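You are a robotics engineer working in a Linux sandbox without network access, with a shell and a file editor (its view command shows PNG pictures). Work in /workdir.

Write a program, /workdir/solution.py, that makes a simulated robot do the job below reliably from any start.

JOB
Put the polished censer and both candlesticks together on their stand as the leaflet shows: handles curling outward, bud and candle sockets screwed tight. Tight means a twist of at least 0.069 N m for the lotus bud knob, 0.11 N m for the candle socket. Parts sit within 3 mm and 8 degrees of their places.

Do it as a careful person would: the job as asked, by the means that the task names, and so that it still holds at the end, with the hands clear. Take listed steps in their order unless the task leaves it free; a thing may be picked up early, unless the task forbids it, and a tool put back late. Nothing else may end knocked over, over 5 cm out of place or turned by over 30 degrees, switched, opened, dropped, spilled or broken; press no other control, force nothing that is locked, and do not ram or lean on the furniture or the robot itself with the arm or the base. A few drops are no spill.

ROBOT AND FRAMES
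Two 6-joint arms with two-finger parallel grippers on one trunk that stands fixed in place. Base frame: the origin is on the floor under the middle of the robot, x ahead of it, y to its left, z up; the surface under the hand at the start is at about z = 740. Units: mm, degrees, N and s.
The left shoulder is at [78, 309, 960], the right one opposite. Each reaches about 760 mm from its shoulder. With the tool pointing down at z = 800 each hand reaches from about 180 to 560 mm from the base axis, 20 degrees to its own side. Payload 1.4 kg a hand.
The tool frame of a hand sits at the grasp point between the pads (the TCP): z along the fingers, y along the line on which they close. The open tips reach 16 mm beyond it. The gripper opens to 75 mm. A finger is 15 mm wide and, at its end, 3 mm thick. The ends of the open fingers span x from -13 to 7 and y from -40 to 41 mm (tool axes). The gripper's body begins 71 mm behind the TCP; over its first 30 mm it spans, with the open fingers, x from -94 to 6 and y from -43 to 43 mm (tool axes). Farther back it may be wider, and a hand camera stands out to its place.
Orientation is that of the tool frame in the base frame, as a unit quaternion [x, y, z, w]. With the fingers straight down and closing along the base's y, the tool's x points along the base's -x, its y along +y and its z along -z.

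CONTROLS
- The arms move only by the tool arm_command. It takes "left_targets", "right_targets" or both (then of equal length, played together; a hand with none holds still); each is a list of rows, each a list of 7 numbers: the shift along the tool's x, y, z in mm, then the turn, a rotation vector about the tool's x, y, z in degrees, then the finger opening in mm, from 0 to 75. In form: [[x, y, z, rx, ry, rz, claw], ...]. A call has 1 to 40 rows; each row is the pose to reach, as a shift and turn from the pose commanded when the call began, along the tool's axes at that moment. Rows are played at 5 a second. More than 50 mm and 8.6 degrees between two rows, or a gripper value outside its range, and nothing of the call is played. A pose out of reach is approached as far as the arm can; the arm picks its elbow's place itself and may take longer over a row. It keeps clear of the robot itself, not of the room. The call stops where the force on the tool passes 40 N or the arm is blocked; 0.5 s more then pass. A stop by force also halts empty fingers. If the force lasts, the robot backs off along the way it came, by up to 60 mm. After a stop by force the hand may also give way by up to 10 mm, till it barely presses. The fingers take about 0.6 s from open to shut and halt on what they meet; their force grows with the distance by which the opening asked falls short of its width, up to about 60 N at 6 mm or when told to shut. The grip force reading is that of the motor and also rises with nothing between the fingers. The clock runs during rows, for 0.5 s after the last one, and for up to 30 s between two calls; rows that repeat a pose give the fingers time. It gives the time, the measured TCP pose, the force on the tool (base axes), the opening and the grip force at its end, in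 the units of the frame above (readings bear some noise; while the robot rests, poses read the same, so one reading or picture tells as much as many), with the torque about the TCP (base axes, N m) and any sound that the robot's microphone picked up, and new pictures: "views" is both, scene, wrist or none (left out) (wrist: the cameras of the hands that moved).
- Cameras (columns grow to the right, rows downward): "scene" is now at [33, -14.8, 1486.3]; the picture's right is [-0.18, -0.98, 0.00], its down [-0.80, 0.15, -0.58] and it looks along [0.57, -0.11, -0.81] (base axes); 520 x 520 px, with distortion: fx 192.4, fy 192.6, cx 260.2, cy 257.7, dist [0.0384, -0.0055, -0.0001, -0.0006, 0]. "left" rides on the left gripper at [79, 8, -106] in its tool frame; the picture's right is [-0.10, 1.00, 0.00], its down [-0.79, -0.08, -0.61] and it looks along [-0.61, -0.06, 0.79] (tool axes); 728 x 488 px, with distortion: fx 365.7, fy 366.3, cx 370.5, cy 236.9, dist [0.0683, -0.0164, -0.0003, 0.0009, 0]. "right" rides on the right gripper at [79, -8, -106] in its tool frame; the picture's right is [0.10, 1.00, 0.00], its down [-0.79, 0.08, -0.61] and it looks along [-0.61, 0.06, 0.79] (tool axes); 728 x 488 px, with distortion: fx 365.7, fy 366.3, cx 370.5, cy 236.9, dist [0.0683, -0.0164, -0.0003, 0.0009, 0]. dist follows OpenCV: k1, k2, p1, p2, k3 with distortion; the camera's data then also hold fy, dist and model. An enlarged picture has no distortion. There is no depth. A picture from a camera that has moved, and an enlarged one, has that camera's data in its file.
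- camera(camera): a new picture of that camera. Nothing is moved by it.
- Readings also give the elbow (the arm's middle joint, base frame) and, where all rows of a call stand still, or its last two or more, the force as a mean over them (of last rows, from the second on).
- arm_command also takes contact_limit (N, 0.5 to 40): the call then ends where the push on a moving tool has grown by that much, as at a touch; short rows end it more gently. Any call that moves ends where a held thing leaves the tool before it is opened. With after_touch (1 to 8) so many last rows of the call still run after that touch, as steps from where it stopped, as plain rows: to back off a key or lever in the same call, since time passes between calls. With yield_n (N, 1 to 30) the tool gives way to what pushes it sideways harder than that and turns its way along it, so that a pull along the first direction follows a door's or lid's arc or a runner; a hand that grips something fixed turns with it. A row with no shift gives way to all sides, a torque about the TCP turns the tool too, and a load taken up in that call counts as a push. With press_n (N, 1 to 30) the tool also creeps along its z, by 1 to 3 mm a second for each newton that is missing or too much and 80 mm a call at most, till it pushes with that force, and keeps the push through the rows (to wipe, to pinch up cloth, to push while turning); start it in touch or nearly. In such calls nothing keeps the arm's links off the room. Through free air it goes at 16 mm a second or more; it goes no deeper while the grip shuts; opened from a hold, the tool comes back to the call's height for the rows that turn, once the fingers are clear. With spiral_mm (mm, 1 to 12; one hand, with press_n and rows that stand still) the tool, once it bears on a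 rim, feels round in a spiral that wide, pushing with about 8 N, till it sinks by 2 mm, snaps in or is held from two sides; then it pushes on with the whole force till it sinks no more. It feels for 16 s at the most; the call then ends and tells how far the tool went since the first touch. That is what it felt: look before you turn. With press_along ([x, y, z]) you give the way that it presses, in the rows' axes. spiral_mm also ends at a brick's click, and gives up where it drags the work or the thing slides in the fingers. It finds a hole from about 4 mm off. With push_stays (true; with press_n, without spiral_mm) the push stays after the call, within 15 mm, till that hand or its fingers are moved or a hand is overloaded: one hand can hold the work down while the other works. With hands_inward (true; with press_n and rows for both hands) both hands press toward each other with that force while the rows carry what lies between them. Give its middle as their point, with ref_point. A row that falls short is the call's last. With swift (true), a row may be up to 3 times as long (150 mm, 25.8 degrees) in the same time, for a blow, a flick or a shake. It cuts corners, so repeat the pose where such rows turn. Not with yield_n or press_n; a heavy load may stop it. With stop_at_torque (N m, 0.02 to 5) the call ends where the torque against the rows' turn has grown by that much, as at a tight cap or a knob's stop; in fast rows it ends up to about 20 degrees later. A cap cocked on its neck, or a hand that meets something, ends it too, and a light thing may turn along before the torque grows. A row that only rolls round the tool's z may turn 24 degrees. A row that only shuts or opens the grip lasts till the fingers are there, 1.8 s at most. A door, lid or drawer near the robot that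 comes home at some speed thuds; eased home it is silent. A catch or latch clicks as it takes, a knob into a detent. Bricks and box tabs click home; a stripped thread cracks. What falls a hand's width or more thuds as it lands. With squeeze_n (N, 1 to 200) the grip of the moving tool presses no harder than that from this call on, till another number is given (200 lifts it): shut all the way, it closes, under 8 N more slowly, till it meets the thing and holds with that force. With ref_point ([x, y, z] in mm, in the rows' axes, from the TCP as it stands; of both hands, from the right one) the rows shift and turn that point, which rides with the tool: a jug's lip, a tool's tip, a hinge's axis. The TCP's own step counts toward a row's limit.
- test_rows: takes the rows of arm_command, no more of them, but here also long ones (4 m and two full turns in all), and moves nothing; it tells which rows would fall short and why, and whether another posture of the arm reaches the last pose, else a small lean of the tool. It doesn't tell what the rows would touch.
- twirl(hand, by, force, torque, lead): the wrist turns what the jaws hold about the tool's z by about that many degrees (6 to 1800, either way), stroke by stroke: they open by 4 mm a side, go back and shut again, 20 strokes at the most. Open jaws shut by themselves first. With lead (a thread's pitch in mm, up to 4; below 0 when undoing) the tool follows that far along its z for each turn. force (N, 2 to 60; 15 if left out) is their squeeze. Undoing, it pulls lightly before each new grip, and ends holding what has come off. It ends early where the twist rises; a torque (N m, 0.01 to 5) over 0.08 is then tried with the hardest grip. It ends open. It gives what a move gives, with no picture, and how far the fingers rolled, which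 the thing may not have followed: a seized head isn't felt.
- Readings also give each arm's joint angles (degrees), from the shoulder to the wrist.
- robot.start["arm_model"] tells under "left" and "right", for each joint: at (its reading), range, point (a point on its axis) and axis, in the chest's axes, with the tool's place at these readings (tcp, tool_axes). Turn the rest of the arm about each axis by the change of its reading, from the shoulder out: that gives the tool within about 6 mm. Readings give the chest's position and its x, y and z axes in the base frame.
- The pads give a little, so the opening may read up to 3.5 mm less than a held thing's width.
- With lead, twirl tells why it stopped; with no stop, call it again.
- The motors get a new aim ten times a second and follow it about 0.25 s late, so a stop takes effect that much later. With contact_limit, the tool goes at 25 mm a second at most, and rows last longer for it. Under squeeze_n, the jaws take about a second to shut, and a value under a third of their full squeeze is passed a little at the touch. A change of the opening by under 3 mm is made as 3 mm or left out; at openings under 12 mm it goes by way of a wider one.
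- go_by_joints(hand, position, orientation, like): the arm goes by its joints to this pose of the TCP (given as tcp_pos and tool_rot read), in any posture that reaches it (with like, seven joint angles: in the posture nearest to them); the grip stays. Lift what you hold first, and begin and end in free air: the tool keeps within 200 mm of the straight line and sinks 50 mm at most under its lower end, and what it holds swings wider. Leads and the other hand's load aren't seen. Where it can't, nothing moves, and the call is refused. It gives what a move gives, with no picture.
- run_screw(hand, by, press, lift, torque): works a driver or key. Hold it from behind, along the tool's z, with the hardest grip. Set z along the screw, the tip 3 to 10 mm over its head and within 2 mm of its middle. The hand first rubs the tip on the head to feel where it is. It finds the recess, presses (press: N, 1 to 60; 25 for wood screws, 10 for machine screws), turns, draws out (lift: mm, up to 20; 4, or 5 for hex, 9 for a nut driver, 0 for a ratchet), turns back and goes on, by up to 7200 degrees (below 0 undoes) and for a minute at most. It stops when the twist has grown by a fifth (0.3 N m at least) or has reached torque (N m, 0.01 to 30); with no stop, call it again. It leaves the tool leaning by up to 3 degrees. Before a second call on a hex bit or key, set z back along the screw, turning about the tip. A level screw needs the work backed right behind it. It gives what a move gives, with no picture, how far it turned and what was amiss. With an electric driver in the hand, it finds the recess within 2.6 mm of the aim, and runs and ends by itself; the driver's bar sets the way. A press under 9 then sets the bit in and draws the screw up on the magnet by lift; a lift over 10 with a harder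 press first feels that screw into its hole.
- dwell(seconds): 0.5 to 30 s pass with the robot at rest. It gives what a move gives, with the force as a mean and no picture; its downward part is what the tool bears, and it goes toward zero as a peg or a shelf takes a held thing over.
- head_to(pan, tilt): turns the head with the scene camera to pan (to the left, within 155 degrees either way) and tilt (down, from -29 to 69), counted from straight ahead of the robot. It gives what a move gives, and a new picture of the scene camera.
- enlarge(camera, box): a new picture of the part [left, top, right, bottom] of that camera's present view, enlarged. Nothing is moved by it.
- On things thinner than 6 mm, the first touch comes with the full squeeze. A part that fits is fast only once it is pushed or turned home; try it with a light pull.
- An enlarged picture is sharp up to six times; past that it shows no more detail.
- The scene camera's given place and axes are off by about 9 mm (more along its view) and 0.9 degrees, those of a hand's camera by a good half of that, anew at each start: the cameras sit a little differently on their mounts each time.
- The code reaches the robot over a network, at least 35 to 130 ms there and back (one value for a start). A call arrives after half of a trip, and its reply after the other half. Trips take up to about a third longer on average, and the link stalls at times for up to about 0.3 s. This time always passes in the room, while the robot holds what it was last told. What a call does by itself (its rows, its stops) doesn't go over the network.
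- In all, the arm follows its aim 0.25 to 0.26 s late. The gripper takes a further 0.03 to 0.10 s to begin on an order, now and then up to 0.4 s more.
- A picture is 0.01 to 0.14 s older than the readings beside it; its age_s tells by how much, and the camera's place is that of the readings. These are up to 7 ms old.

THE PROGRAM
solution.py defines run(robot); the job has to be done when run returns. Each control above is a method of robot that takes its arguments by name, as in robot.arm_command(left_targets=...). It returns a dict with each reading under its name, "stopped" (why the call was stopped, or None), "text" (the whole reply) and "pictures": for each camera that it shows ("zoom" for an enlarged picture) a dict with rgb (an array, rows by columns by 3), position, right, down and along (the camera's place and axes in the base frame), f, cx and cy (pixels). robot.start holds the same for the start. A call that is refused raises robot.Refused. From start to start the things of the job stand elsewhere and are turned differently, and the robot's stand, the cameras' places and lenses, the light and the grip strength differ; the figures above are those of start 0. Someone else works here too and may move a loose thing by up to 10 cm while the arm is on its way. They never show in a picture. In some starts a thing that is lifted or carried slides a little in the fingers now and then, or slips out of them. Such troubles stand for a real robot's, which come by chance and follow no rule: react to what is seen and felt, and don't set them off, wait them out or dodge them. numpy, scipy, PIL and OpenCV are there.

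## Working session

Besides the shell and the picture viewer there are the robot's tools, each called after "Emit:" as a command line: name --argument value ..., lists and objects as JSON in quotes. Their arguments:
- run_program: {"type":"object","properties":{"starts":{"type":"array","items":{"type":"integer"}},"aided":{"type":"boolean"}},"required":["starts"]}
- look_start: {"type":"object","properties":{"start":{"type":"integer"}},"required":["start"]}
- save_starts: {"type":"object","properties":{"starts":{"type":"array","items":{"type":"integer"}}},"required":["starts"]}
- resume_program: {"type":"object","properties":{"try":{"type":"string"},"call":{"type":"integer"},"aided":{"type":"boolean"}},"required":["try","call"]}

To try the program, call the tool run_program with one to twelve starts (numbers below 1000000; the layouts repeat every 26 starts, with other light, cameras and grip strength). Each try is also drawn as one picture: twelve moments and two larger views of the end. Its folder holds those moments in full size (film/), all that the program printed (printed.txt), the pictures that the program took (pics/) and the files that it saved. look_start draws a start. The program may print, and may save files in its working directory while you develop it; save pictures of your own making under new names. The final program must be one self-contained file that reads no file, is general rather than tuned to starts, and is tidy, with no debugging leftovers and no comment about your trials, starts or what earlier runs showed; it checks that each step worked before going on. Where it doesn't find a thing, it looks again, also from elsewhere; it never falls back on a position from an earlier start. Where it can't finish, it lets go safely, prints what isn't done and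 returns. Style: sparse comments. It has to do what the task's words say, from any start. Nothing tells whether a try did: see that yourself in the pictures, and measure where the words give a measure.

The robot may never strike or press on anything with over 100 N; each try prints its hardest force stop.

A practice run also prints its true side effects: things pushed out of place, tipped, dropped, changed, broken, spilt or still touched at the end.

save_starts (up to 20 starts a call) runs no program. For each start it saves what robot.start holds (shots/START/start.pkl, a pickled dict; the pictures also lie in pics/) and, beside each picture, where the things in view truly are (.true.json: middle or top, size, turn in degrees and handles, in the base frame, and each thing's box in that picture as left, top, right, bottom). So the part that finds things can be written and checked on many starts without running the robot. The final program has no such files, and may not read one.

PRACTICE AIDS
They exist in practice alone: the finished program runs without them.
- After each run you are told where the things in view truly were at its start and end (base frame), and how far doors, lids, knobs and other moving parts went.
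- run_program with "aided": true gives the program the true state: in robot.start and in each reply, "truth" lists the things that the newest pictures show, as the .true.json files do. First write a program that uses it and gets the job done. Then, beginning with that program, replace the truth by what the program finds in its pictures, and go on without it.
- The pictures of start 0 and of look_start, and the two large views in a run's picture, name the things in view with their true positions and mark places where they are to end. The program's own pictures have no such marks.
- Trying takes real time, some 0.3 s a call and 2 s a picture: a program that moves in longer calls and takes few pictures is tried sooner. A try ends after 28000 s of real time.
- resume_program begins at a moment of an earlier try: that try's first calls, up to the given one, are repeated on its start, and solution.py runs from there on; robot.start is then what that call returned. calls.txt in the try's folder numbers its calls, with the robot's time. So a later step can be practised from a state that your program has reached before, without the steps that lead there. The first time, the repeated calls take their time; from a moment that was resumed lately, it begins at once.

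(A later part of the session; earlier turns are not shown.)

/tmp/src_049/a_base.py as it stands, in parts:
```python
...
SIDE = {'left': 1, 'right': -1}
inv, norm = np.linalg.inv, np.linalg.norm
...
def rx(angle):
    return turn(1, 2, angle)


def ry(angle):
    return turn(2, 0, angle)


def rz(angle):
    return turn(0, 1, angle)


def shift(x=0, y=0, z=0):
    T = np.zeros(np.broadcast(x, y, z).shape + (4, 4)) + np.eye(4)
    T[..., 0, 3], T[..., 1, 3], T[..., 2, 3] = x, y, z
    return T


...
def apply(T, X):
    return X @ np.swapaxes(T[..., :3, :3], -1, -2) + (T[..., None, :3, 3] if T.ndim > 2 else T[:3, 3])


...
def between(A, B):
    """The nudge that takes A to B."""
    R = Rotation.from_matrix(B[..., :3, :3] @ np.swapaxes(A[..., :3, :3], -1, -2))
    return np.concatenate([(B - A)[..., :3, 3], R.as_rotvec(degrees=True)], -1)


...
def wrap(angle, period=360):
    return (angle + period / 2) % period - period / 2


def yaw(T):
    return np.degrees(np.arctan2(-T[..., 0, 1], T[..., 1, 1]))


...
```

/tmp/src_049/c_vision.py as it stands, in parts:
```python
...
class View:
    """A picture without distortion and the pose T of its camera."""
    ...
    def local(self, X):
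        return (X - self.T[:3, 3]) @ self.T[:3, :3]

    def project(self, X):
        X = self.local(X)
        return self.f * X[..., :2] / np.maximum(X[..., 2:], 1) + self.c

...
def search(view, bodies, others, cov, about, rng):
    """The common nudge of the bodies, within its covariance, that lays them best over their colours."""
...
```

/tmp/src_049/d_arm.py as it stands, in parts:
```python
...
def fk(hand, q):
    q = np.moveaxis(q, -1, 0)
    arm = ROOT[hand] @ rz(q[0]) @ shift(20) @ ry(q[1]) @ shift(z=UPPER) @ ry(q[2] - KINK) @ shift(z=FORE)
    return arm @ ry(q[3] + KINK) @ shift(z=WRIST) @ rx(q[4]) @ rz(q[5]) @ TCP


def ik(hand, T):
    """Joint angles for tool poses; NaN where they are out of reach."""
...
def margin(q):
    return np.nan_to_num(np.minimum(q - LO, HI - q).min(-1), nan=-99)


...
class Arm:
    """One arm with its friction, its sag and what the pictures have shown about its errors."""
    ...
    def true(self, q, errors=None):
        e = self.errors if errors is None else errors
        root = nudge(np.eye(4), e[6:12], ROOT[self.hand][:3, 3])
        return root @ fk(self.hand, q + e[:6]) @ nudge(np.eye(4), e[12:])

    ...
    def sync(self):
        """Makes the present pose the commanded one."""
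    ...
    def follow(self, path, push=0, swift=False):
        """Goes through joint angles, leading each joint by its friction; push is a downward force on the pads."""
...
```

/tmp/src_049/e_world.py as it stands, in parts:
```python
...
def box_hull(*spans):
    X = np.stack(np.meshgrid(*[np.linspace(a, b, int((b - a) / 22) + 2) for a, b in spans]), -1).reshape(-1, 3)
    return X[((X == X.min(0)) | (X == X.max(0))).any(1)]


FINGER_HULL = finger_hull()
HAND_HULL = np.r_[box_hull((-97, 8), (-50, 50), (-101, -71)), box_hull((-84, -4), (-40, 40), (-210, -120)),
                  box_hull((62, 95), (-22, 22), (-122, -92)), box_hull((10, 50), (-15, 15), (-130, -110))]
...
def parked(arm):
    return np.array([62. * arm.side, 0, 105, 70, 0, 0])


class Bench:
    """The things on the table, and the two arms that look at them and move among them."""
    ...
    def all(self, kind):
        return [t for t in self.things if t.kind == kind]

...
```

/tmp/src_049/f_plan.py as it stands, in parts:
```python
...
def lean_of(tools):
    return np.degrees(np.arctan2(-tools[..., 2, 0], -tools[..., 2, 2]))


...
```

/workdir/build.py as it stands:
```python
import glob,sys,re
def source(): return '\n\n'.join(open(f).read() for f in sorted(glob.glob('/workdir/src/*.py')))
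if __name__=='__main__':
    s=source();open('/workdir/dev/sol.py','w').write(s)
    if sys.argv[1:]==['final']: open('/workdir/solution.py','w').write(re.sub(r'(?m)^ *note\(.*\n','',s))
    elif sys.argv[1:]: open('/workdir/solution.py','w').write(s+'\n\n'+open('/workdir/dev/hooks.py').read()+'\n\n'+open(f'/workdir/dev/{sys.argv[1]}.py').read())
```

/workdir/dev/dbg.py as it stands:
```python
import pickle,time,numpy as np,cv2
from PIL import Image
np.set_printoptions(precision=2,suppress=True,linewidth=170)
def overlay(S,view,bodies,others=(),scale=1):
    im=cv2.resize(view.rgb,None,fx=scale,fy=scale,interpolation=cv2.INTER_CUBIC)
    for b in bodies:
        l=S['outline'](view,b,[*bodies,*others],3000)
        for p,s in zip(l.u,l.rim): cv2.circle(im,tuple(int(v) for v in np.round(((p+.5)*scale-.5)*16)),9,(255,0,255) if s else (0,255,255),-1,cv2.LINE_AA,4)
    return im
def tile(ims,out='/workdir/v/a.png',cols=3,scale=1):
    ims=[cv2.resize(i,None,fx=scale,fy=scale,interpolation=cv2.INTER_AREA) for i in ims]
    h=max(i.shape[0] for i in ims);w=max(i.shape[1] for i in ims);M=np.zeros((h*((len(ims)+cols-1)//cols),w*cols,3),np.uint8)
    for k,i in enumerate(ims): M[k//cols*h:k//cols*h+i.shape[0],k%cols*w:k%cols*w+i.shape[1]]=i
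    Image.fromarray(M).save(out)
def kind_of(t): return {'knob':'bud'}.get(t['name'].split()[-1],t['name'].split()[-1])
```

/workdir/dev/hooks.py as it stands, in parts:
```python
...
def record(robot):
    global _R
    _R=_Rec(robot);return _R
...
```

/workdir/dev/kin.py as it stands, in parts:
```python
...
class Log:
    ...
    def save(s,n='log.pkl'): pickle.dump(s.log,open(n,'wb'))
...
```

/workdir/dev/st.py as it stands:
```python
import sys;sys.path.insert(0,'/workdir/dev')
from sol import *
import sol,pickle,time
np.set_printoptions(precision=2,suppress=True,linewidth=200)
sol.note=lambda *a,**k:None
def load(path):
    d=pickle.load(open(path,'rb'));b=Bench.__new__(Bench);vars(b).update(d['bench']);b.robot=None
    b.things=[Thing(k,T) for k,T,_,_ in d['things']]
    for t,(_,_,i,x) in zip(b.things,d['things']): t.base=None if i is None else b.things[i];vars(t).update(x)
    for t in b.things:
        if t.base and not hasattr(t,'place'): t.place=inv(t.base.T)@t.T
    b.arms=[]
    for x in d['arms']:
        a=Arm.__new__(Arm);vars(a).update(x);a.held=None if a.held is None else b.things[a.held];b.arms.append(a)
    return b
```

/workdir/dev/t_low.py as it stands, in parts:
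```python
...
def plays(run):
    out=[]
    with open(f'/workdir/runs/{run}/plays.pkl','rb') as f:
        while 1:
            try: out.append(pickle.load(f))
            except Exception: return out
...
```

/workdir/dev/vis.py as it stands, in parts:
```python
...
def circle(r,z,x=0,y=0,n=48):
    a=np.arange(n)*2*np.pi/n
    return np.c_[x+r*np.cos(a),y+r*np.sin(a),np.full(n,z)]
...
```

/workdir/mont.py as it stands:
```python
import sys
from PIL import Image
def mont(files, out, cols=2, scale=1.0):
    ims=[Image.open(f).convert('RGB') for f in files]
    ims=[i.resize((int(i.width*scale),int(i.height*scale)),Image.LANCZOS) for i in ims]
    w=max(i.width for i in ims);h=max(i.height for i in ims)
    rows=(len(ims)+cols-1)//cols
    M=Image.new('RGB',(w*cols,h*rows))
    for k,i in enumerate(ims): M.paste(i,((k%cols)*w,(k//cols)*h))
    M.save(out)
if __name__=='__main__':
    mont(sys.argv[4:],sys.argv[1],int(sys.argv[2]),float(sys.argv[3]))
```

```bash
cd /workdir; ls runs/049_start22/*.pkl; ls shots; cat dev/t_body.py; cat dev/layouts.py
```

```text
runs/049_start22/plays.pkl
runs/049_start22/state_1.pkl
0
1
10
11
12
13
14
15
2
3
4
5
6
7
8
9
import sys,re;sys.path.insert(0,'/workdir/dev')
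from sol import *
from dbg import *
from scipy.optimize import minimize
o=pickle.load(open('/workdir/runs/028_start9/tests.pkl','rb'))
ok=[];bad=[]
for hand,qs,t in o:
    m=re.search(r'fall short: row ([\d, ]+) \(row (\d+): ([^;]*);( short by ([\d.]+))?',t)
    first=int(m[2])-1 if m else 99
    ok+=[(hand,q) for q in qs[3:first]]
    if m and 'body' in m[3]: bad.append((hand,qs[first],float(m[5] or 0),first))
def feats(hand,q):
    A=ROOT[hand]@rz(q[0])@shift(20)@ry(q[1])@shift(z=UPPER);P=A@ry(q[2]-KINK)@shift(z=FORE);T=fk(hand,q)
    s=np.array([1,SIDE[hand],1]);E,P,W=A[:3,3],P[:3,3],(T@inv(TCP))[:3,3]
    return np.r_[np.linspace(E,P,8),np.linspace(P,W,3)]*s,apply(T,np.r_[HAND_HULL[::3],[[0,40,16],[0,-40,16]]])*s
def seg(X,a,b):
    a,b=np.array(a,float),np.array(b,float);u=((X-a)@(b-a)/((b-a)@(b-a))).clip(0,1);return norm(X-a-u[...,None]*(b-a),axis=-1).min(-1)
Lo,Ho=map(np.array,zip(*[feats(h,q) for h,q in ok]));Lb,Hb=map(np.array,zip(*[feats(h,q) for h,q,*_ in bad]))
segs=dict(chest=((0,-300,900),(0,300,900)),chest2=((0,-300,960),(0,300,960)),trunk=((0,0,0),(0,0,960)),pole=((0,0,960),(0,0,1500)),sh=((60,300,880),(60,300,980)),sh2=((30,300,880),(30,300,980)))
print(len(ok),len(bad));left=np.ones(len(bad),bool)
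for k,(a,b) in segs.items():
    for n,Xo,Xb in(('L',Lo,Lb),('H',Ho,Hb)):
        do,db=seg(Xo,a,b),seg(Xb,a,b);p=np.percentile(do,[0,.5,2,5]);print(k,n,p.round(),[(db<x).sum() for x in p])
c=(seg(Hb,*segs['sh'])>130)
for (h,q,d,r),L,H in zip([b for b,x in zip(bad,c) if x],Lb[c],Hb[c]):
    print(h[0],r,q.round(),d,'L',L[norm(L[:,:2],axis=1).argmin()].round(),'H',H[norm(H[:,:2],axis=1).argmin()].round(),H[H[:,0].argmin()].round()) if norm(L[:,:2],axis=1).min()>120 and H[:,0].min()>60 else 0
print('----')
c=Counter(re.sub(r'[\d.]+','N',t)[:150] for _,_,t in o if not re.search(r'fall short: row ([\d, ]+) \(row (\d+): ([^;]*);( short by ([\d.]+))?',t))
for k,v in c.most_common(4): print(v,k)
d=seg(Ho,*segs['trunk'])
for i in np.argsort(d)[:8]: print(ok[i][0],ok[i][1].round(),d[i].round(),Ho[i][norm(Ho[i][:,:2],axis=1).argmin()].round())
print('====')
X=np.r_[Ho.reshape(-1,3),Lo.reshape(-1,3)]
im=np.zeros((2*360,4*400,3),np.uint8)
for k,z in enumerate(range(740,1140,50)):
    P=X[(X[:,2]>z)&(X[:,2]<=z+50)];o0=np.array([(k%4)*400+200,(k//4)*360+270])
    for p in P:
        u=o0+[-p[1]*.4,-p[0]*.8]
        if abs(p[1])<490 and -100<p[0]<330: im[int(u[1]),int(u[0])]=255
    for x in(0,100,200): cv2.line(im,(o0[0]-200,int(o0[1]-x*.8)),(o0[0]+200,int(o0[1]-x*.8)),(255,0,0),1)
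    for y in(-300,0,300): cv2.line(im,(int(o0[0]-y*.4),o0[1]-270),(int(o0[0]-y*.4),o0[1]+80),(0,160,0),1)
    cv2.putText(im,str(z),tuple(int(v) for v in o0+[120,70]),0,.6,(255,255,0),1)
Image.fromarray(cv2.dilate(im,np.ones((2,2)))).save('/workdir/v/a.png')
print('++++')
def slab_(H,X0,Z0): return np.maximum(H[...,0]-X0,H[...,2]-Z0).min(-1)
def shd(H):
    A=H*1;A[...,1]=abs(A[...,1]);return seg(A,(60,300,850),(60,300,1000))
Ao,Ab=np.concatenate([Ho,Lo[:,-4:]],1),np.concatenate([Hb,Lb[:,-4:]],1)
for X0,Z0,R in product((170,180,190),(870,890,910),(90,110,130)):
    fo=(slab_(Ao,X0,Z0)<0)|(shd(Ao)<R);fb=(slab_(Ab,X0,Z0)<0)|(shd(Ab)<R)
    if (~fb).sum()<8: print(X0,Z0,R,'ok rejected',fo.sum(),'bad missed',(~fb).sum())
fb=(slab_(Ab,180,890)<0)|(shd(Ab)<110)
for b,A in zip([b for b,x in zip(bad,fb) if not x],Ab[~fb]): print(b[0],b[3],b[1].round(),b[2],A[A[:,0].argmin()].round(),A[A[:,2].argmin()].round(),shd(A).round())
from sol import *
from dbg import *
import types,glob,json
def bench_of(s):
    st=pickle.load(open(f'/workdir/shots/{s}/start.pkl','rb'));B=Bench(types.SimpleNamespace(start=st))
    tr=[]
    for f in sorted(glob.glob(f'/workdir/shots/{s}/pics/*.true.json')):
        d=json.load(open(f));d=d if isinstance(d,list) else d.get('things',d)
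        for t in d:
            if not any(t['name']==u['name'] and norm(np.subtract(t['centre'],u['centre']))<3 for u in tr): tr.append(t)
    for t in tr:
        k=kind_of(t)
        if k not in SHAPES: continue
        R=rz(t['yaw'])
        if k in('bud','socket'): R=rz(t['yaw']+180)@FALLEN[k][0]
        T=shift(*t['centre'])@R@shift(*-SHAPES[k].mid)
        B.things.append(Thing(k,resting(k,T,750 if k=='handle' else TABLE)))
    return B
if __name__=='__main__':
  for s in range(16):
    B=bench_of(s);st=B.all('stand')[0];msg=''
    for t in B.things:
        if t.kind in GRASPS:
            c=site_costs(B,t.kind,t.T,B.relief([t])).min()
            if c>5: msg+=f' {t.kind}{t.centre[:2].round()}:{c:.0f}'
    print(s,'stand',st.centre[:2],round(yaw(st.T)),'missing',list((NEEDED-Counter(t.kind for t in B.things)).elements()),msg)
```

Emit:
look_start --start 22

```text
time: 0.0
left_tcp_pos: [305.0, 383.1, 961.1]
left_tool_rot: [-0.004, 1.0, 0.0, -0.009]
left_force: [0.2, 0.6, 0.2]
left_torque: [-0.01, 0.03, 0.01]
left_finger_gap: 74.9
left_grasp_force: 0.1
left_joint angles: [-16.0, 7.2, 0.0, 101.4, 72.3, 90.2, -15.5]
left_elbow: [111.0, 315.1, 1222.0]
right_tcp_pos: [308.4, -283.5, 960.6]
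right_tool_rot: [-0.001, 1.0, -0.002, 0.001]
right_force: [-0.4, -0.5, 0.1]
right_torque: [0.01, 0.01, -0.02]
right_finger_gap: 74.9
right_grasp_force: 0.0
right_joint angles: [3.4, 4.7, 0.0, 104.1, 71.2, 90.2, 3.2]
right_elbow: [101.0, -298.2, 1222.9]
chest position: [-0.1, 0.0, 960.1]
chest axes: [[1.0, -0.0004, 0.0], [0.0004, 1.0, 0.0], [0.0, 0.0, 1.0]]
head pan, tilt: [-12.6, 66.1]
pictures: runs/050_start22/pics/000_scene.png, runs/050_start22/pics/000_right.png, runs/050_start22/pics/000_left.png
```

View /workdir/runs/050_start22/pics/000_scene.png

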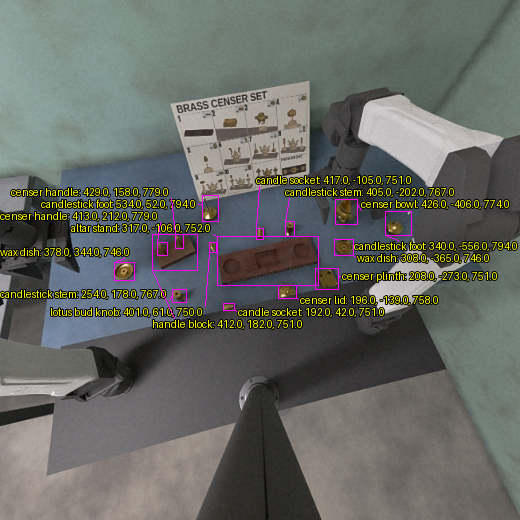

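View /workdir/runs/049_start22/s0075.jpg

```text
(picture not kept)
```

```bash
cd /workdir; python mont.py v/a.png 2 1 runs/049_start22/o0048.jpg runs/049_start22/o0053.jpg runs/049_start22/o0101.jpg runs/049_start22/film/$(ls runs/049_start22/film | sed -n 4p); ls runs/049_start22/film
```

```text
00_0s.png
01_28s.png
02_52s.png
03_75s.png
04_102s.png
05_131s.png
06_181s.png
07_229s.png
08_276s.png
09_311s.png
10_371s.png
11_437s.png
```

View /workdir/v/a.png

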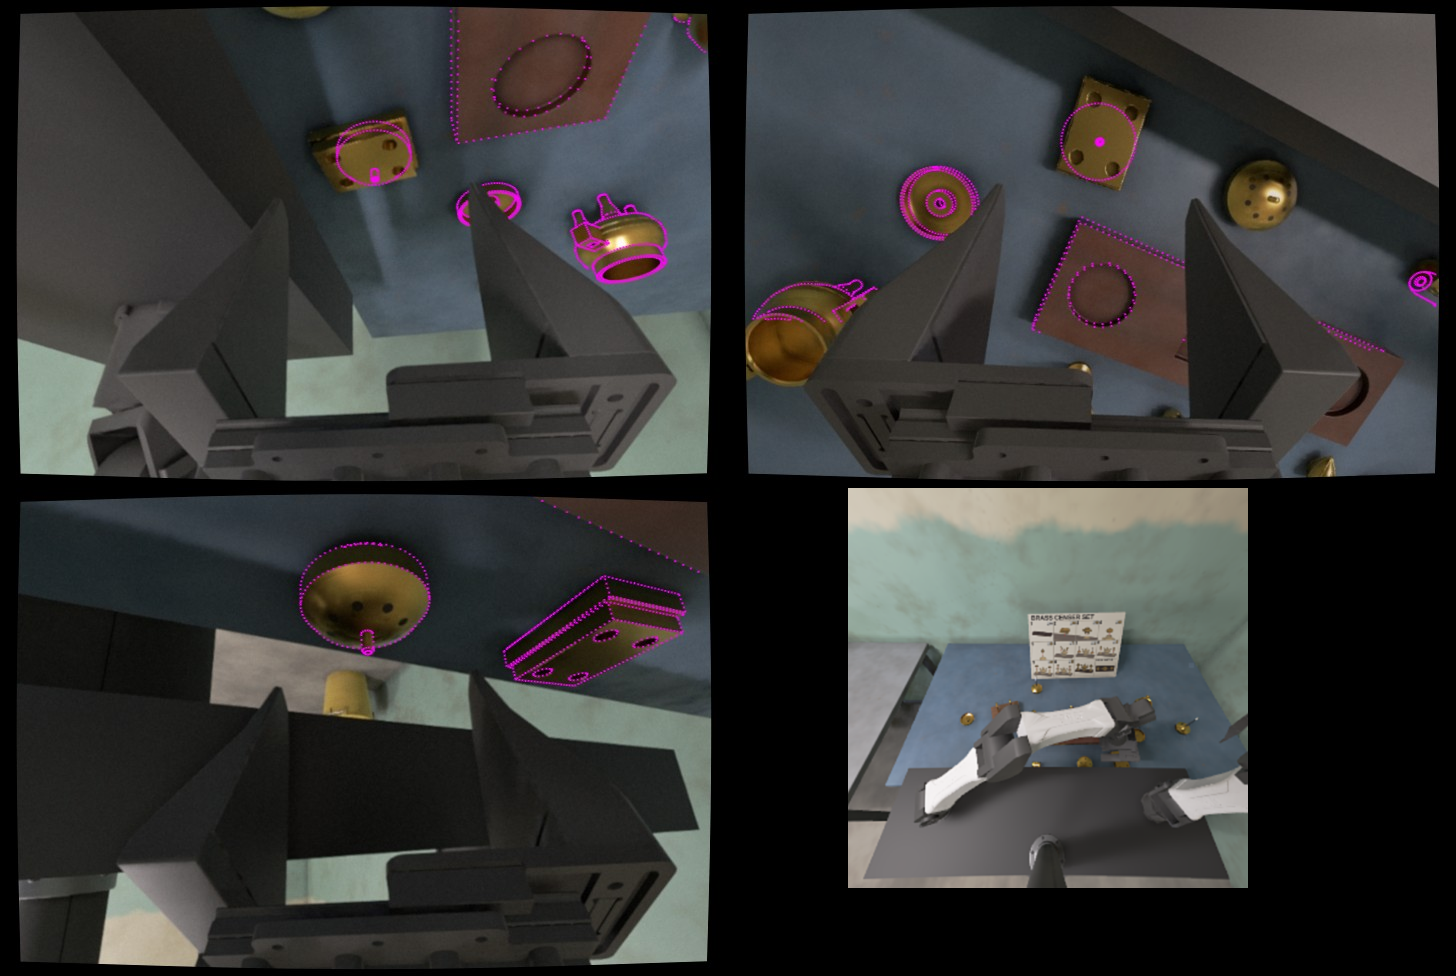

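```bash
cd /workdir; cat > dev/x10.py <<'EOF'
def run(robot):
    robot=record(robot);rng=np.random.default_rng(1);out=[]
    arms=[Arm(robot,h) for h in SIDE];B=Bench(robot);B.arms=arms
    for a in arms: a.sync()
    for arm in arms:
        other=arms[arm is arms[0]]
        other.follow(np.linspace(other.q,parked(other),15)[1:]);other.sync()
        q=np.array([-10*arm.side,10,100,70,0,0.]);arm.follow(np.linspace(arm.q,q,15)[1:]);arm.sync()
        n=0
        while n<330:
            y,z=rng.uniform(-350,450)*arm.side*1.,rng.choice([rng.uniform(748,790),rng.uniform(748,900)])
            R=rz(rng.uniform(-180,180))@ry(180-rng.uniform(-38,45))@rx(rng.uniform(-25,25)*rng.integers(2))
            xs=np.arange(320,135,-5.)
            T=shift(xs,y,z)@R;qs=ik(arm.hand,T);ok=margin(qs)>3
            k=len(ok) if ok.all() else np.argmin(ok)
            if k<20: continue
            T=T[:k];mid=fk(arm.hand,np.linspace(arm.aim,qs[0],4)[1:3])
            D=inv(fk(arm.hand,arm.aim))@np.r_[mid,T]
            rows=np.c_[between(np.eye(4),D),np.full(len(D),gap:=float(rng.choice([0,30,75])))]
            try: t=robot._r.test_rows(**{f'{arm.hand}_targets':rows.tolist()})['text']
            except robot.Refused as e: t='REF '+str(e)
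            out.append((arm.hand,qs[:k],T,gap,t));n+=1
    pickle.dump(out,open('probe.pkl','wb'))
    for o in out[:6]: print(o[-1][:400])
EOF
python build.py x10
```

```text
(no output)
```

Emit:
run_program --starts '[22]' --aided true

```text
start 22: the program ran to its end; ended at 108 s after 670 calls; force stops 0; side effects: none; picture: runs/051_start22/film.png
truly, at the start (base frame, mm): altar stand middle [317.0, -106.0, 752.0], turned -89.0 degrees; censer plinth middle [208.0, -273.0, 751.0], turned -173.0 degrees; censer bowl middle [426.0, -406.0, 774.0], turned 144.0 degrees; censer lid middle [196.0, -139.0, 758.0], turned 173.0 degrees; censer handle middle [413.0, 212.0, 779.0], turned 17.0 degrees; candlestick foot middle [534.0, 52.0, 794.0], turned -31.0 degrees; candlestick stem middle [254.0, 178.0, 767.0], turned -113.0 degrees; wax dish middle [378.0, 344.0, 746.0], turned -135.0 degrees; censer handle middle [429.0, 158.0, 779.0], turned 17.0 degrees; candlestick foot middle [340.0, -556.0, 794.0], turned 51.0 degrees; candlestick stem middle [405.0, -202.0, 767.0], turned -106.0 degrees; wax dish middle [308.0, -365.0, 746.0], turned -177.0 degrees; lotus bud knob middle [401.0, 61.0, 750.0], turned 2.0 degrees; candle socket middle [192.0, 42.0, 751.0], turned 81.0 degrees; candle socket middle [417.0, -105.0, 751.0], turned 168.0 degrees; handle block middle [412.0, 182.0, 751.0], turned -73.0 degrees
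truly, at the end (base frame, mm): altar stand middle [317.0, -106.0, 752.0], turned -89.0 degrees; censer plinth middle [208.0, -273.0, 751.0], turned -173.0 degrees; censer bowl middle [426.0, -406.0, 774.0], turned 144.0 degrees; censer lid middle [196.0, -139.0, 758.0], turned 173.0 degrees; censer handle middle [413.0, 212.0, 779.0], turned 17.0 degrees; candlestick foot middle [534.0, 52.0, 794.0], turned -31.0 degrees; candlestick stem middle [254.0, 178.0, 767.0], turned -113.0 degrees; wax dish middle [378.0, 344.0, 746.0], turned -135.0 degrees; censer handle middle [429.0, 158.0, 779.0], turned 17.0 degrees; candlestick foot middle [340.0, -556.0, 794.0], turned 51.0 degrees; candlestick stem middle [405.0, -202.0, 767.0], turned -106.0 degrees; wax dish middle [308.0, -365.0, 746.0], turned -177.0 degrees; lotus bud knob middle [401.0, 61.0, 750.0], turned 2.0 degrees; candle socket middle [192.0, 42.0, 751.0], turned 81.0 degrees; candle socket middle [417.0, -105.0, 751.0], turned 168.0 degrees; censer leaflet middle [700.0, -126.0, 873.0], turned -88.0 degrees
left hand would fall short: row 27, 28, 29, 30, 31, 32, 33, 34, 35, 36, 37, 38, 39 (row 27: the arm would meet the robot's body; short by 7.0 mm and 0.0 degrees; no clear posture reaches the last pose from here)
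left hand would fall short: row 33, 34, 35, 36, 37, 38, 39 (row 33: the arm would meet the robot's body; short by 6.0 mm and 0.0 degrees; no clear posture reaches the last pose from here)
left hand would fall short: row 22, 23, 24, 25, 26, 27, 28, 29, 30, 31, 32, 33, 34, 35, 36, 37, 38, 39 (row 22: the arm would meet the robot's body; short by 4.0 mm and 0.0 degrees; no clear posture reaches the last pose from here)
left hand would fall short: row 36, 37, 38, 39 (row 36: the arm would meet the robot's body; short by 5.0 mm and 0.0 degrees; no clear posture reaches the last pose from here)
left hand would fall short: row 17, 18, 19, 20, 21, 22, 23, 24, 25, 26, 27, 28, 29, 30, 31 (row 17: the arm would meet the robot's body; short by 3.0 mm and 0.0 degrees; no clear posture reaches the last pose from here)
left hand would fall short: row 26, 27, 28, 29, 30, 31, 32, 33, 34, 35, 36, 37, 38, 39 (row 26: the arm would meet the robot's body; short by 5.0 mm and 0.0 degrees; no clear posture reaches the last pose from here)
```

```bash
cd /workdir; cat > dev/t_probe.py <<'EOF'
from st import *
import re
o=pickle.load(open('/workdir/runs/051_start22/probe.pkl','rb'))
rows=[];c=Counter()
for hand,qs,T,gap,t in o:
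    m=re.search(r'fall short: row ([\d, ]+) \(row (\d+): ([^;]*);( short by ([\d.]+))?',t)
    c[(m[3] if m else re.sub(r'[\d.]+','N',t)[:60])]+=1
    if m and 'body' in m[3] and int(m[2])>4:
        k=int(m[2])-3
        rows.append((hand,shift(float(m[5]))@T[k],qs[k],gap,float(m[5])))
print(c)
H=np.r_[HAND_HULL,[(0,40,16),(0,-40,16)]]
for hand,T,q,gap,s in rows[:50]:
    X=apply(T,H);low=X[X[:,2]<900];i=X[:,0].argmin()
    print(hand[0],T[:3,3].round(),'yaw',round(float(wrap(yaw(T)))),'lean',round(float(lean_of(T))),'gap',gap,'s',s,'minx',X[i].round(),H[i].round(),'low',low[:,0].min().round())
pickle.dump(rows,open('/tmp/probe_rows.pkl','wb'))
EOF
cd dev; OPENBLAS_NUM_THREADS=1 python t_probe.py
```

```text
Counter({"the arm would meet the robot's body": 622, 'every row is in reach': 38})
l [207.  59. 770.] yaw -67 lean -3 gap 0.0 s 7.0 minx [167.  43. 766.] [  0. -40.  16.] low 167.0
l [176.  90. 749.] yaw 14 lean -11 gap 0.0 s 6.0 minx [ 97.  93. 857.] [ 95.  22. -92.] low 97.0
l [229.  13. 809.] yaw -86 lean 24 gap 30.0 s 4.0 minx [175.  58. 898.] [   8.  -50. -101.] low 175.0
l [160. 435. 788.] yaw 15 lean -15 gap 75.0 s 5.0 minx [ 89. 438. 902.] [ 95.  22. -92.] low 104.0
l [253. 351. 790.] yaw 52 lean 22 gap 75.0 s 3.0 minx [154. 259. 868.] [  95.   22. -122.] low 154.0
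l [210. 178. 865.] yaw -92 lean 33 gap 75.0 s 5.0 minx [ 103.  226. 1062.] [ -84.  -40. -210.] low 176.0
l [ 255. -140.  766.] yaw -46 lean 22 gap 0.0 s 5.0 minx [153. -52. 844.] [  95.  -22. -122.] low 153.0
l [235. 344. 775.] yaw -55 lean 7 gap 75.0 s 5.0 minx [131. 406. 874.] [  95.  -22. -122.] low 131.0
l [199. -49. 849.] yaw 31 lean 32 gap 30.0 s 4.0 minx [  64. -105.  903.] [  95.   22. -122.] low 70.0
l [263.   9. 763.] yaw -109 lean -15 gap 0.0 s 3.0 minx [155. -96. 937.] [ -84.  -40. -210.] low 166.0
l [249. 202. 769.] yaw -103 lean -27 gap 0.0 s 4.0 minx [170.  85. 815.] [ -97.  -50. -101.] low 170.0
l [ 212. -114.  828.] yaw -123 lean 42 gap 0.0 s 7.0 minx [ 151. -103.  942.] [-97. -50. -71.] low 173.0
l [199. 328. 860.] yaw -39 lean -19 gap 30.0 s 4.0 minx [138. 348. 977.] [ 95. -22. -92.] low 170.0
l [161. 430. 774.] yaw 7 lean -12 gap 75.0 s 6.0 minx [ 87. 433. 886.] [ 95.  22. -92.] low 87.0
l [227.  53. 823.] yaw -76 lean 24 gap 75.0 s 7.0 minx [ 160.  121. 1014.] [  -4.  -40. -210.] low 165.0
l [234. 295. 803.] yaw 94 lean -36 gap 30.0 s 4.0 minx [175. 429. 828.] [ -97.   50. -101.] low 175.0
l [269.  32. 753.] yaw -43 lean 28 gap 0.0 s 4.0 minx [154. 115. 819.] [  95.  -22. -122.] low 154.0
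l [224. 236. 792.] yaw 95 lean -18 gap 75.0 s 4.0 minx [180. 347. 844.] [-97.  50. -71.] low 180.0
l [285.  82. 828.] yaw -164 lean -23 gap 30.0 s 5.0 minx [128.  56. 994.] [ -84.  -40. -210.] low 150.0
l [236. -62. 752.] yaw -89 lean -16 gap 0.0 s 6.0 minx [ 162. -126.  942.] [  -4.  -40. -210.] low 170.0
l [286. 243. 775.] yaw -25 lean 19 gap 0.0 s 6.0 minx [160. 278. 860.] [  95.  -22. -122.] low 160.0
l [165. 148. 765.] yaw -9 lean -31 gap 30.0 s 5.0 minx [129. 144. 894.] [ 95. -22. -92.] low 129.0
l [257. 111. 818.] yaw -160 lean -6 gap 30.0 s 7.0 minx [141. 116. 910.] [ -97.  -50. -101.] low 142.0
l [ 271. -181.  754.] yaw -179 lean -8 gap 30.0 s 6.0 minx [ 159. -143.  951.] [ -84.  -40. -210.] low 161.0
l [253. 152. 756.] yaw 8 lean 2 gap 75.0 s 3.0 minx [152. 160. 875.] [  95.   22. -122.] low 152.0
l [168. 273. 760.] yaw 5 lean -13 gap 30.0 s 8.0 minx [ 94. 288. 870.] [ 95.  22. -92.] low 94.0
l [191. 300. 787.] yaw -21 lean -2 gap 75.0 s 6.0 minx [ 97. 313. 881.] [ 95. -22. -92.] low 97.0
l [184. 191. 757.] yaw 16 lean -3 gap 75.0 s 4.0 minx [ 91. 187. 853.] [ 95.  22. -92.] low 91.0
l [218.  32. 841.] yaw -144 lean 2 gap 30.0 s 8.0 minx [112.  16. 915.] [-97. -50. -71.] low 194.0
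l [215. 440. 765.] yaw 113 lean 1 gap 0.0 s 5.0 minx [145. 515. 846.] [-97.  50. -71.] low 145.0
l [208. 408. 846.] yaw 76 lean -20 gap 75.0 s 3.0 minx [163. 436. 916.] [  8.  50. -71.] low 168.0
l [226. -17. 778.] yaw -86 lean -6 gap 75.0 s 6.0 minx [178. -19. 851.] [  8. -50. -71.] low 178.0
l [222. 382. 755.] yaw -67 lean -8 gap 75.0 s 7.0 minx [171. 449. 859.] [ 95. -22. -92.] low 171.0
l [279.  15. 785.] yaw -173 lean -14 gap 0.0 s 4.0 minx [143.  38. 969.] [ -84.  -40. -210.] low 155.0
l [ 264. -218.  761.] yaw -49 lean 35 gap 30.0 s 4.0 minx [ 151. -120.  806.] [  95.  -22. -122.] low 151.0
l [174.  81. 859.] yaw -5 lean 1 gap 0.0 s 4.0 minx [ 75.  68. 980.] [  95.  -22. -122.] low 171.0
l [204. -11. 770.] yaw 36 lean 3 gap 75.0 s 4.0 minx [113. -59. 888.] [  95.   22. -122.] low 113.0
l [240. -87. 773.] yaw -62 lean 40 gap 30.0 s 5.0 minx [143.  13. 936.] [  -4.  -40. -210.] low 151.0
l [249.  70. 771.] yaw -106 lean -2 gap 30.0 s 4.0 minx [174. -13. 868.] [ -97.  -50. -101.] low 174.0
l [312.  53. 783.] yaw -3 lean 28 gap 30.0 s 7.0 minx [170.  31. 845.] [  95.  -22. -122.] low 170.0
l [182. 366. 898.] yaw -39 lean 3 gap 75.0 s 7.0 minx [  69.  388. 1004.] [  95.  -22. -122.] low 162.0
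l [202. 266. 788.] yaw -55 lean -31 gap 75.0 s 7.0 minx [165. 250. 774.] [  0. -40.  16.] low 165.0
l [229. 258. 755.] yaw -77 lean 13 gap 0.0 s 4.0 minx [174. 276. 851.] [   8.  -50. -101.] low 174.0
l [ 219. -149.  753.] yaw -101 lean 33 gap 30.0 s 4.0 minx [ 177. -149.  746.] [  0. -40.  16.] low 177.0
l [215. 155. 782.] yaw -129 lean 31 gap 0.0 s 5.0 minx [165. 135. 901.] [-97. -50. -71.] low 175.0
l [288. -63. 771.] yaw -34 lean 37 gap 75.0 s 8.0 minx [158.  11. 816.] [  95.  -22. -122.] low 158.0
l [226.   7. 813.] yaw -80 lean 16 gap 75.0 s 6.0 minx [170.  33. 908.] [   8.  -50. -101.] low 171.0
l [206. 285. 860.] yaw -73 lean -6 gap 0.0 s 6.0 minx [158. 271. 932.] [  8. -50. -71.] low 167.0
l [233. 347. 784.] yaw 71 lean 34 gap 75.0 s 8.0 minx [168. 214. 835.] [  95.   22. -122.] low 168.0
l [236. 254. 769.] yaw 80 lean -23 gap 75.0 s 6.0 minx [163. 355. 943.] [  -4.   40. -210.] low 169.0
```

```bash
cd /workdir; ls runs/049_start22/pics | head -50 | tr '\n' ' '; cat dev/t_low.py | head -20; cat > dev/t_plate.py <<'EOF'
from st import *
from PIL import Image
B=load('/workdir/runs/049_start22/state_1.pkl')
pl=[];f=open('/workdir/runs/049_start22/plays.pkl','rb')
while True:
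    try: pl.append(pickle.load(f))
    except EOFError: break
X0,Z0,Z1,Y=map(float,sys.argv[1:5])
ims=[]
for n,h in ((48,0),(53,1),(101,0),(58,0)):
    arm=B.arms[h];q=[p for p in pl if p['n']<n and p['hand']==arm.hand][-1]['q']
    im=np.array(Image.open(f'/workdir/runs/049_start22/o{n:04d}.jpg'))
    v=View(dict(rgb=im,f=365.7,cx=370.5,cy=236.9),arm.true(q)@arm.mount)
    im=im.copy()
    for z,c in((Z0,(255,255,0)),(Z1,(0,255,0))):
        X=np.r_[np.linspace((X0,-Y,z),(X0,Y,z),300),np.linspace((X0,-Y,z),(-100,-Y,z),60),np.linspace((X0,Y,z),(-100,Y,z),60)]
        X=X[v.local(X)[:,2]>20]
        for u in v.project(X): cv2.circle(im,tuple(int(a) for a in u.clip(-1e4,1e4)),1,c,-1)
    ims.append(im)
Image.fromarray(np.vstack([np.hstack(ims[:2]),np.hstack(ims[2:])])).save('/workdir/v/a.png')
EOF
cd dev; OPENBLAS_NUM_THREADS=1 python t_plate.py 155 870 810 480
```

```text
000_left.json 000_left.png 000_right.json 000_right.png 000_scene.json 000_scene.png 008_scene.json 008_scene.png 009_zoom.json 009_zoom.png 010_zoom.json 010_zoom.png 011_zoom.json 011_zoom.png 012_zoom.json 012_zoom.png 013_zoom.json 013_zoom.png 014_zoom.json 014_zoom.png 015_zoom.json 015_zoom.png 016_zoom.json 016_zoom.png 020_zoom.json 020_zoom.png 021_left.json 021_left.png 025_left.json 025_left.png 028_left.json 028_left.png 032_left.json 032_left.png 039_zoom.json 039_zoom.png 040_right.json 040_right.png 044_right.json 044_right.png 047_right.json 047_right.png 051_right.json 051_right.png 058_left.json 058_left.png 065_right.json 065_right.png 072_left.json 072_left.png from st import *
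def plays(run):
    out=[]
    with open(f'/workdir/runs/{run}/plays.pkl','rb') as f:
        while 1:
            try: out.append(pickle.load(f))
            except Exception: return out
if __name__=='__main__':
  for run in sys.argv[1:]:
    P=plays(run);k=0
    for a,p,nx in zip(P,P[1:],P[2:]):
        if p['by'][:3]==['follow','lower','insert'] and p['held']=='handle' and a['by'][0]=='line_up':
            i=P.index(p) if 0 else None
            f=lambda q:(fk(p['hand'],q)@p['grip'])[:3,3]
            def side(q): 
                r=q.copy();r[1]=p['q0'][1];return (f(r)-f(p['q0'])).round(1)
            print(p['n'],'dq',(p['q']-p['q0']).round(2),'dz',(f(p['q'])-f(p['q0']))[2].round(1),'drift',side(p['q']),'then',(nx['q']-p['q']).round(2) if nx['by'][0]=='lower' else '',side(nx['q']) if nx['by'][0]=='lower' else '')
```

View /workdir/v/a.png

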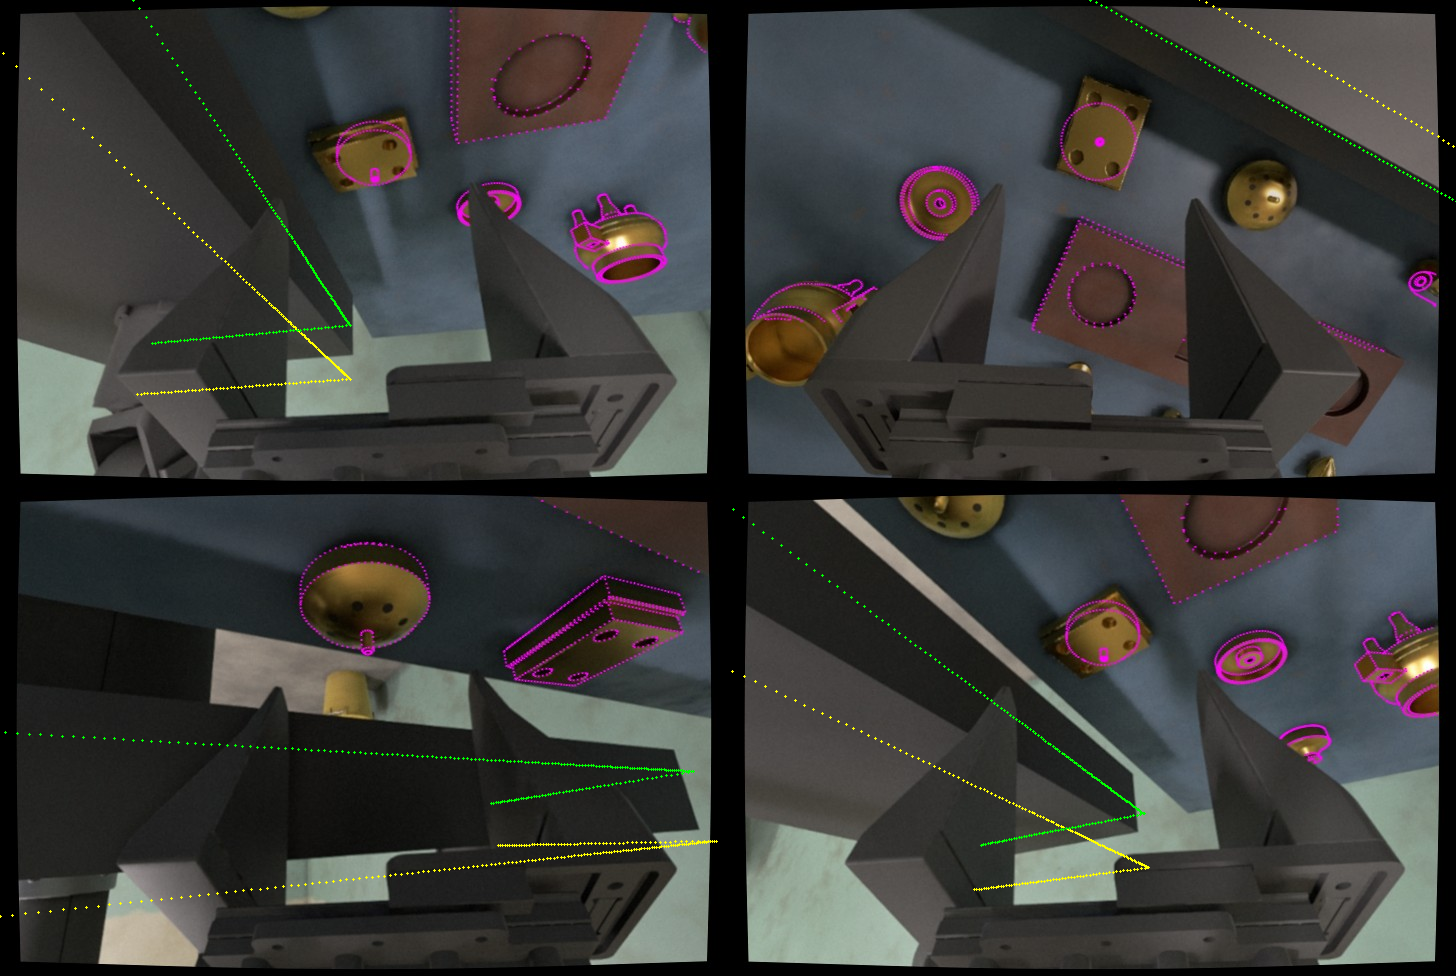

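```bash
cd /workdir/dev; cat > t_plate2.py <<'EOF'
from t_low import *
from scipy.optimize import least_squares,minimize
B=load('/workdir/runs/049_start22/state_1.pkl');pl=plays('049_start22')
def view(n,h):
    arm=B.arms[h];q=[p for p in pl if p['n']<n and p['hand']==arm.hand][-1]['q'];return arm.true(q)@arm.mount
def ray(T,u): return T[:3,3],T[:3,:3]@np.array([(u[0]-370.5)/365.7,(u[1]-236.9)/365.7,1])
top=[(48,0,(17,20)),(48,0,(351,353)),(53,1,(382,8)),(53,1,(708,187)),(101,0,(698,340)),(101,0,(330,364)),(58,0,(409,343)),(58,0,(18,118))]
bot=[(48,0,(160,10)),(48,0,(352,296)),(53,1,(322,8)),(53,1,(708,213)),(101,0,(17,194)),(101,0,(675,262)),(58,0,(405,286))]
for name,pts in(('top',top),('bot',bot)):
    R=[ray(view(n,h),u) for n,h,u in pts]
    f=lambda p:[((p[0]-o[0])*d[2]-(p[1]-o[2])*d[0])/np.hypot(d[0],d[2]) for o,d in R]
    s=least_squares(f,[160,830]);print(name,s.x,s.fun)
rows=pickle.load(open('/tmp/probe_rows.pkl','rb'))
T=np.array([r[1] for r in rows]);y=T[:,1,3]
def dist(p,P):
    X=apply(T,P);dx=X[...,0]-p[0];dz=np.maximum(X[...,2]-p[1],p[2]-X[...,2])
    return np.where((dx<0)&(dz<0),np.maximum(dx,dz),np.hypot(dx.clip(0),dz.clip(0))).min(-1)
body=np.r_[box_hull((-97, 8), (-50, 50), (-101, -71)), box_hull((-84, -4), (-40, 40), (-210, -120))]
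fing=np.r_[FINGER_HULL+(0,37.5,0),FINGER_HULL*(1,-1,1)-(0,37.5,0)]
ok=abs(y)<400
for name,P in(('body',body),('body+fing',np.r_[body,fing])):
    s=least_squares(lambda p:(dist(p,P)-p[3])[ok],[160,840,775,10],loss='soft_l1',f_scale=2);print(name,s.x,np.percentile(s.fun,[0,1,5,25,50,75,95,99,100]))
    r=dist(s.x,P)-s.x[3]
    for i in np.argsort(-r*ok)[:12]: print('   ',rows[i][0][0],T[i,:3,3].round(),'yaw',round(float(wrap(yaw(T[i])))),'lean',round(float(lean_of(T[i]))),rows[i][3],r[i].round(1),rows[i][2].round())
EOF
OPENBLAS_NUM_THREADS=1 python t_plate2.py
```

```text
top [168.67 857.15] [-11.39  -0.57   1.69   0.94  -0.87  -0.02   7.93   2.36]
bot [163.41 792.77] [-9.98  3.32  0.87 -1.3  -0.7  -1.36  8.81]
body [247.98 987.2  778.42 -71.98] [-32.35 -31.44 -24.6   -7.38   0.03   8.9   41.81  59.51  69.85]
    l [ 284. -258.  756.] yaw 13 lean 4 75.0 69.9 [-64.  70.  49.  37.   1. -78.]
    l [254. 279. 753.] yaw 0 lean 1 0.0 68.4 [ -5.  18. 145.  16.  -0.  -5.]
    l [291. 223. 755.] yaw 7 lean 12 0.0 67.3 [-12.  16. 148.   2.   4. -20.]
    l [299.  62. 768.] yaw 0 lean 18 75.0 63.3 [-46.  27. 123.  17. -13. -45.]
    r [ 292. -176.  756.] yaw -10 lean 14 0.0 61.5 [ 29.  18. 142.   9.   9.  38.]
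    r [271. -77. 751.] yaw 19 lean 7 30.0 60.3 [ 45.  30. 123.  20.   3.  27.]
    l [253. 152. 756.] yaw 8 lean 2 75.0 59.0 [-32.  23. 136.  20.  -1. -40.]
    r [302.  72. 774.] yaw 4 lean 20 30.0 57.9 [59. 44. 92. 33. 16. 53.]
    l [298. 397. 751.] yaw 6 lean 20 0.0 57.7 [ 11.  17. 152. -11. -14.  11.]
    l [287. 199. 761.] yaw -17 lean 17 30.0 56.5 [-17.  14. 149.   0.  10.  -3.]
    r [271. 135. 755.] yaw -28 lean -1 75.0 52.0 [ 59.  45. 100.  15.  -3.  86.]
    l [287. 202. 757.] yaw -19 lean 10 0.0 51.3 [-32.  20. 140.  12. -15. -11.]
body+fing [ 285.41  987.46  668.65 -123.83] [-24.13 -15.41  -5.19  -2.41  -0.27   3.35  64.97  79.36  88.27]
    l [299.  62. 768.] yaw 0 lean 18 75.0 88.3 [-46.  27. 123.  17. -13. -45.]
    l [291. 223. 755.] yaw 7 lean 12 0.0 85.8 [-12.  16. 148.   2.   4. -20.]
    l [ 284. -258.  756.] yaw 13 lean 4 75.0 84.3 [-64.  70.  49.  37.   1. -78.]
    r [302.  72. 774.] yaw 4 lean 20 30.0 82.4 [59. 44. 92. 33. 16. 53.]
    r [ 292. -176.  756.] yaw -10 lean 14 0.0 80.3 [ 29.  18. 142.   9.   9.  38.]
    l [254. 279. 753.] yaw 0 lean 1 0.0 80.0 [ -5.  18. 145.  16.  -0.  -5.]
    l [287. 199. 761.] yaw -17 lean 17 30.0 79.0 [-17.  14. 149.   0.  10.  -3.]
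    r [ 304. -181.  785.] yaw -11 lean 23 75.0 77.8 [ 30.  10. 145.   8.  15.  38.]
    l [298. 397. 751.] yaw 6 lean 20 0.0 77.6 [ 11.  17. 152. -11. -14.  11.]
    l [309. 242. 784.] yaw 0 lean 25 0.0 77.2 [-25.   9. 148.   4. -22. -18.]
    l [296.  93. 777.] yaw 11 lean 16 30.0 76.2 [-36.  16. 141.   1.  -1. -49.]
    r [315. -97. 787.] yaw -2 lean 31 30.0 75.4 [ 45.  17. 136.   5.  22.  43.]
```

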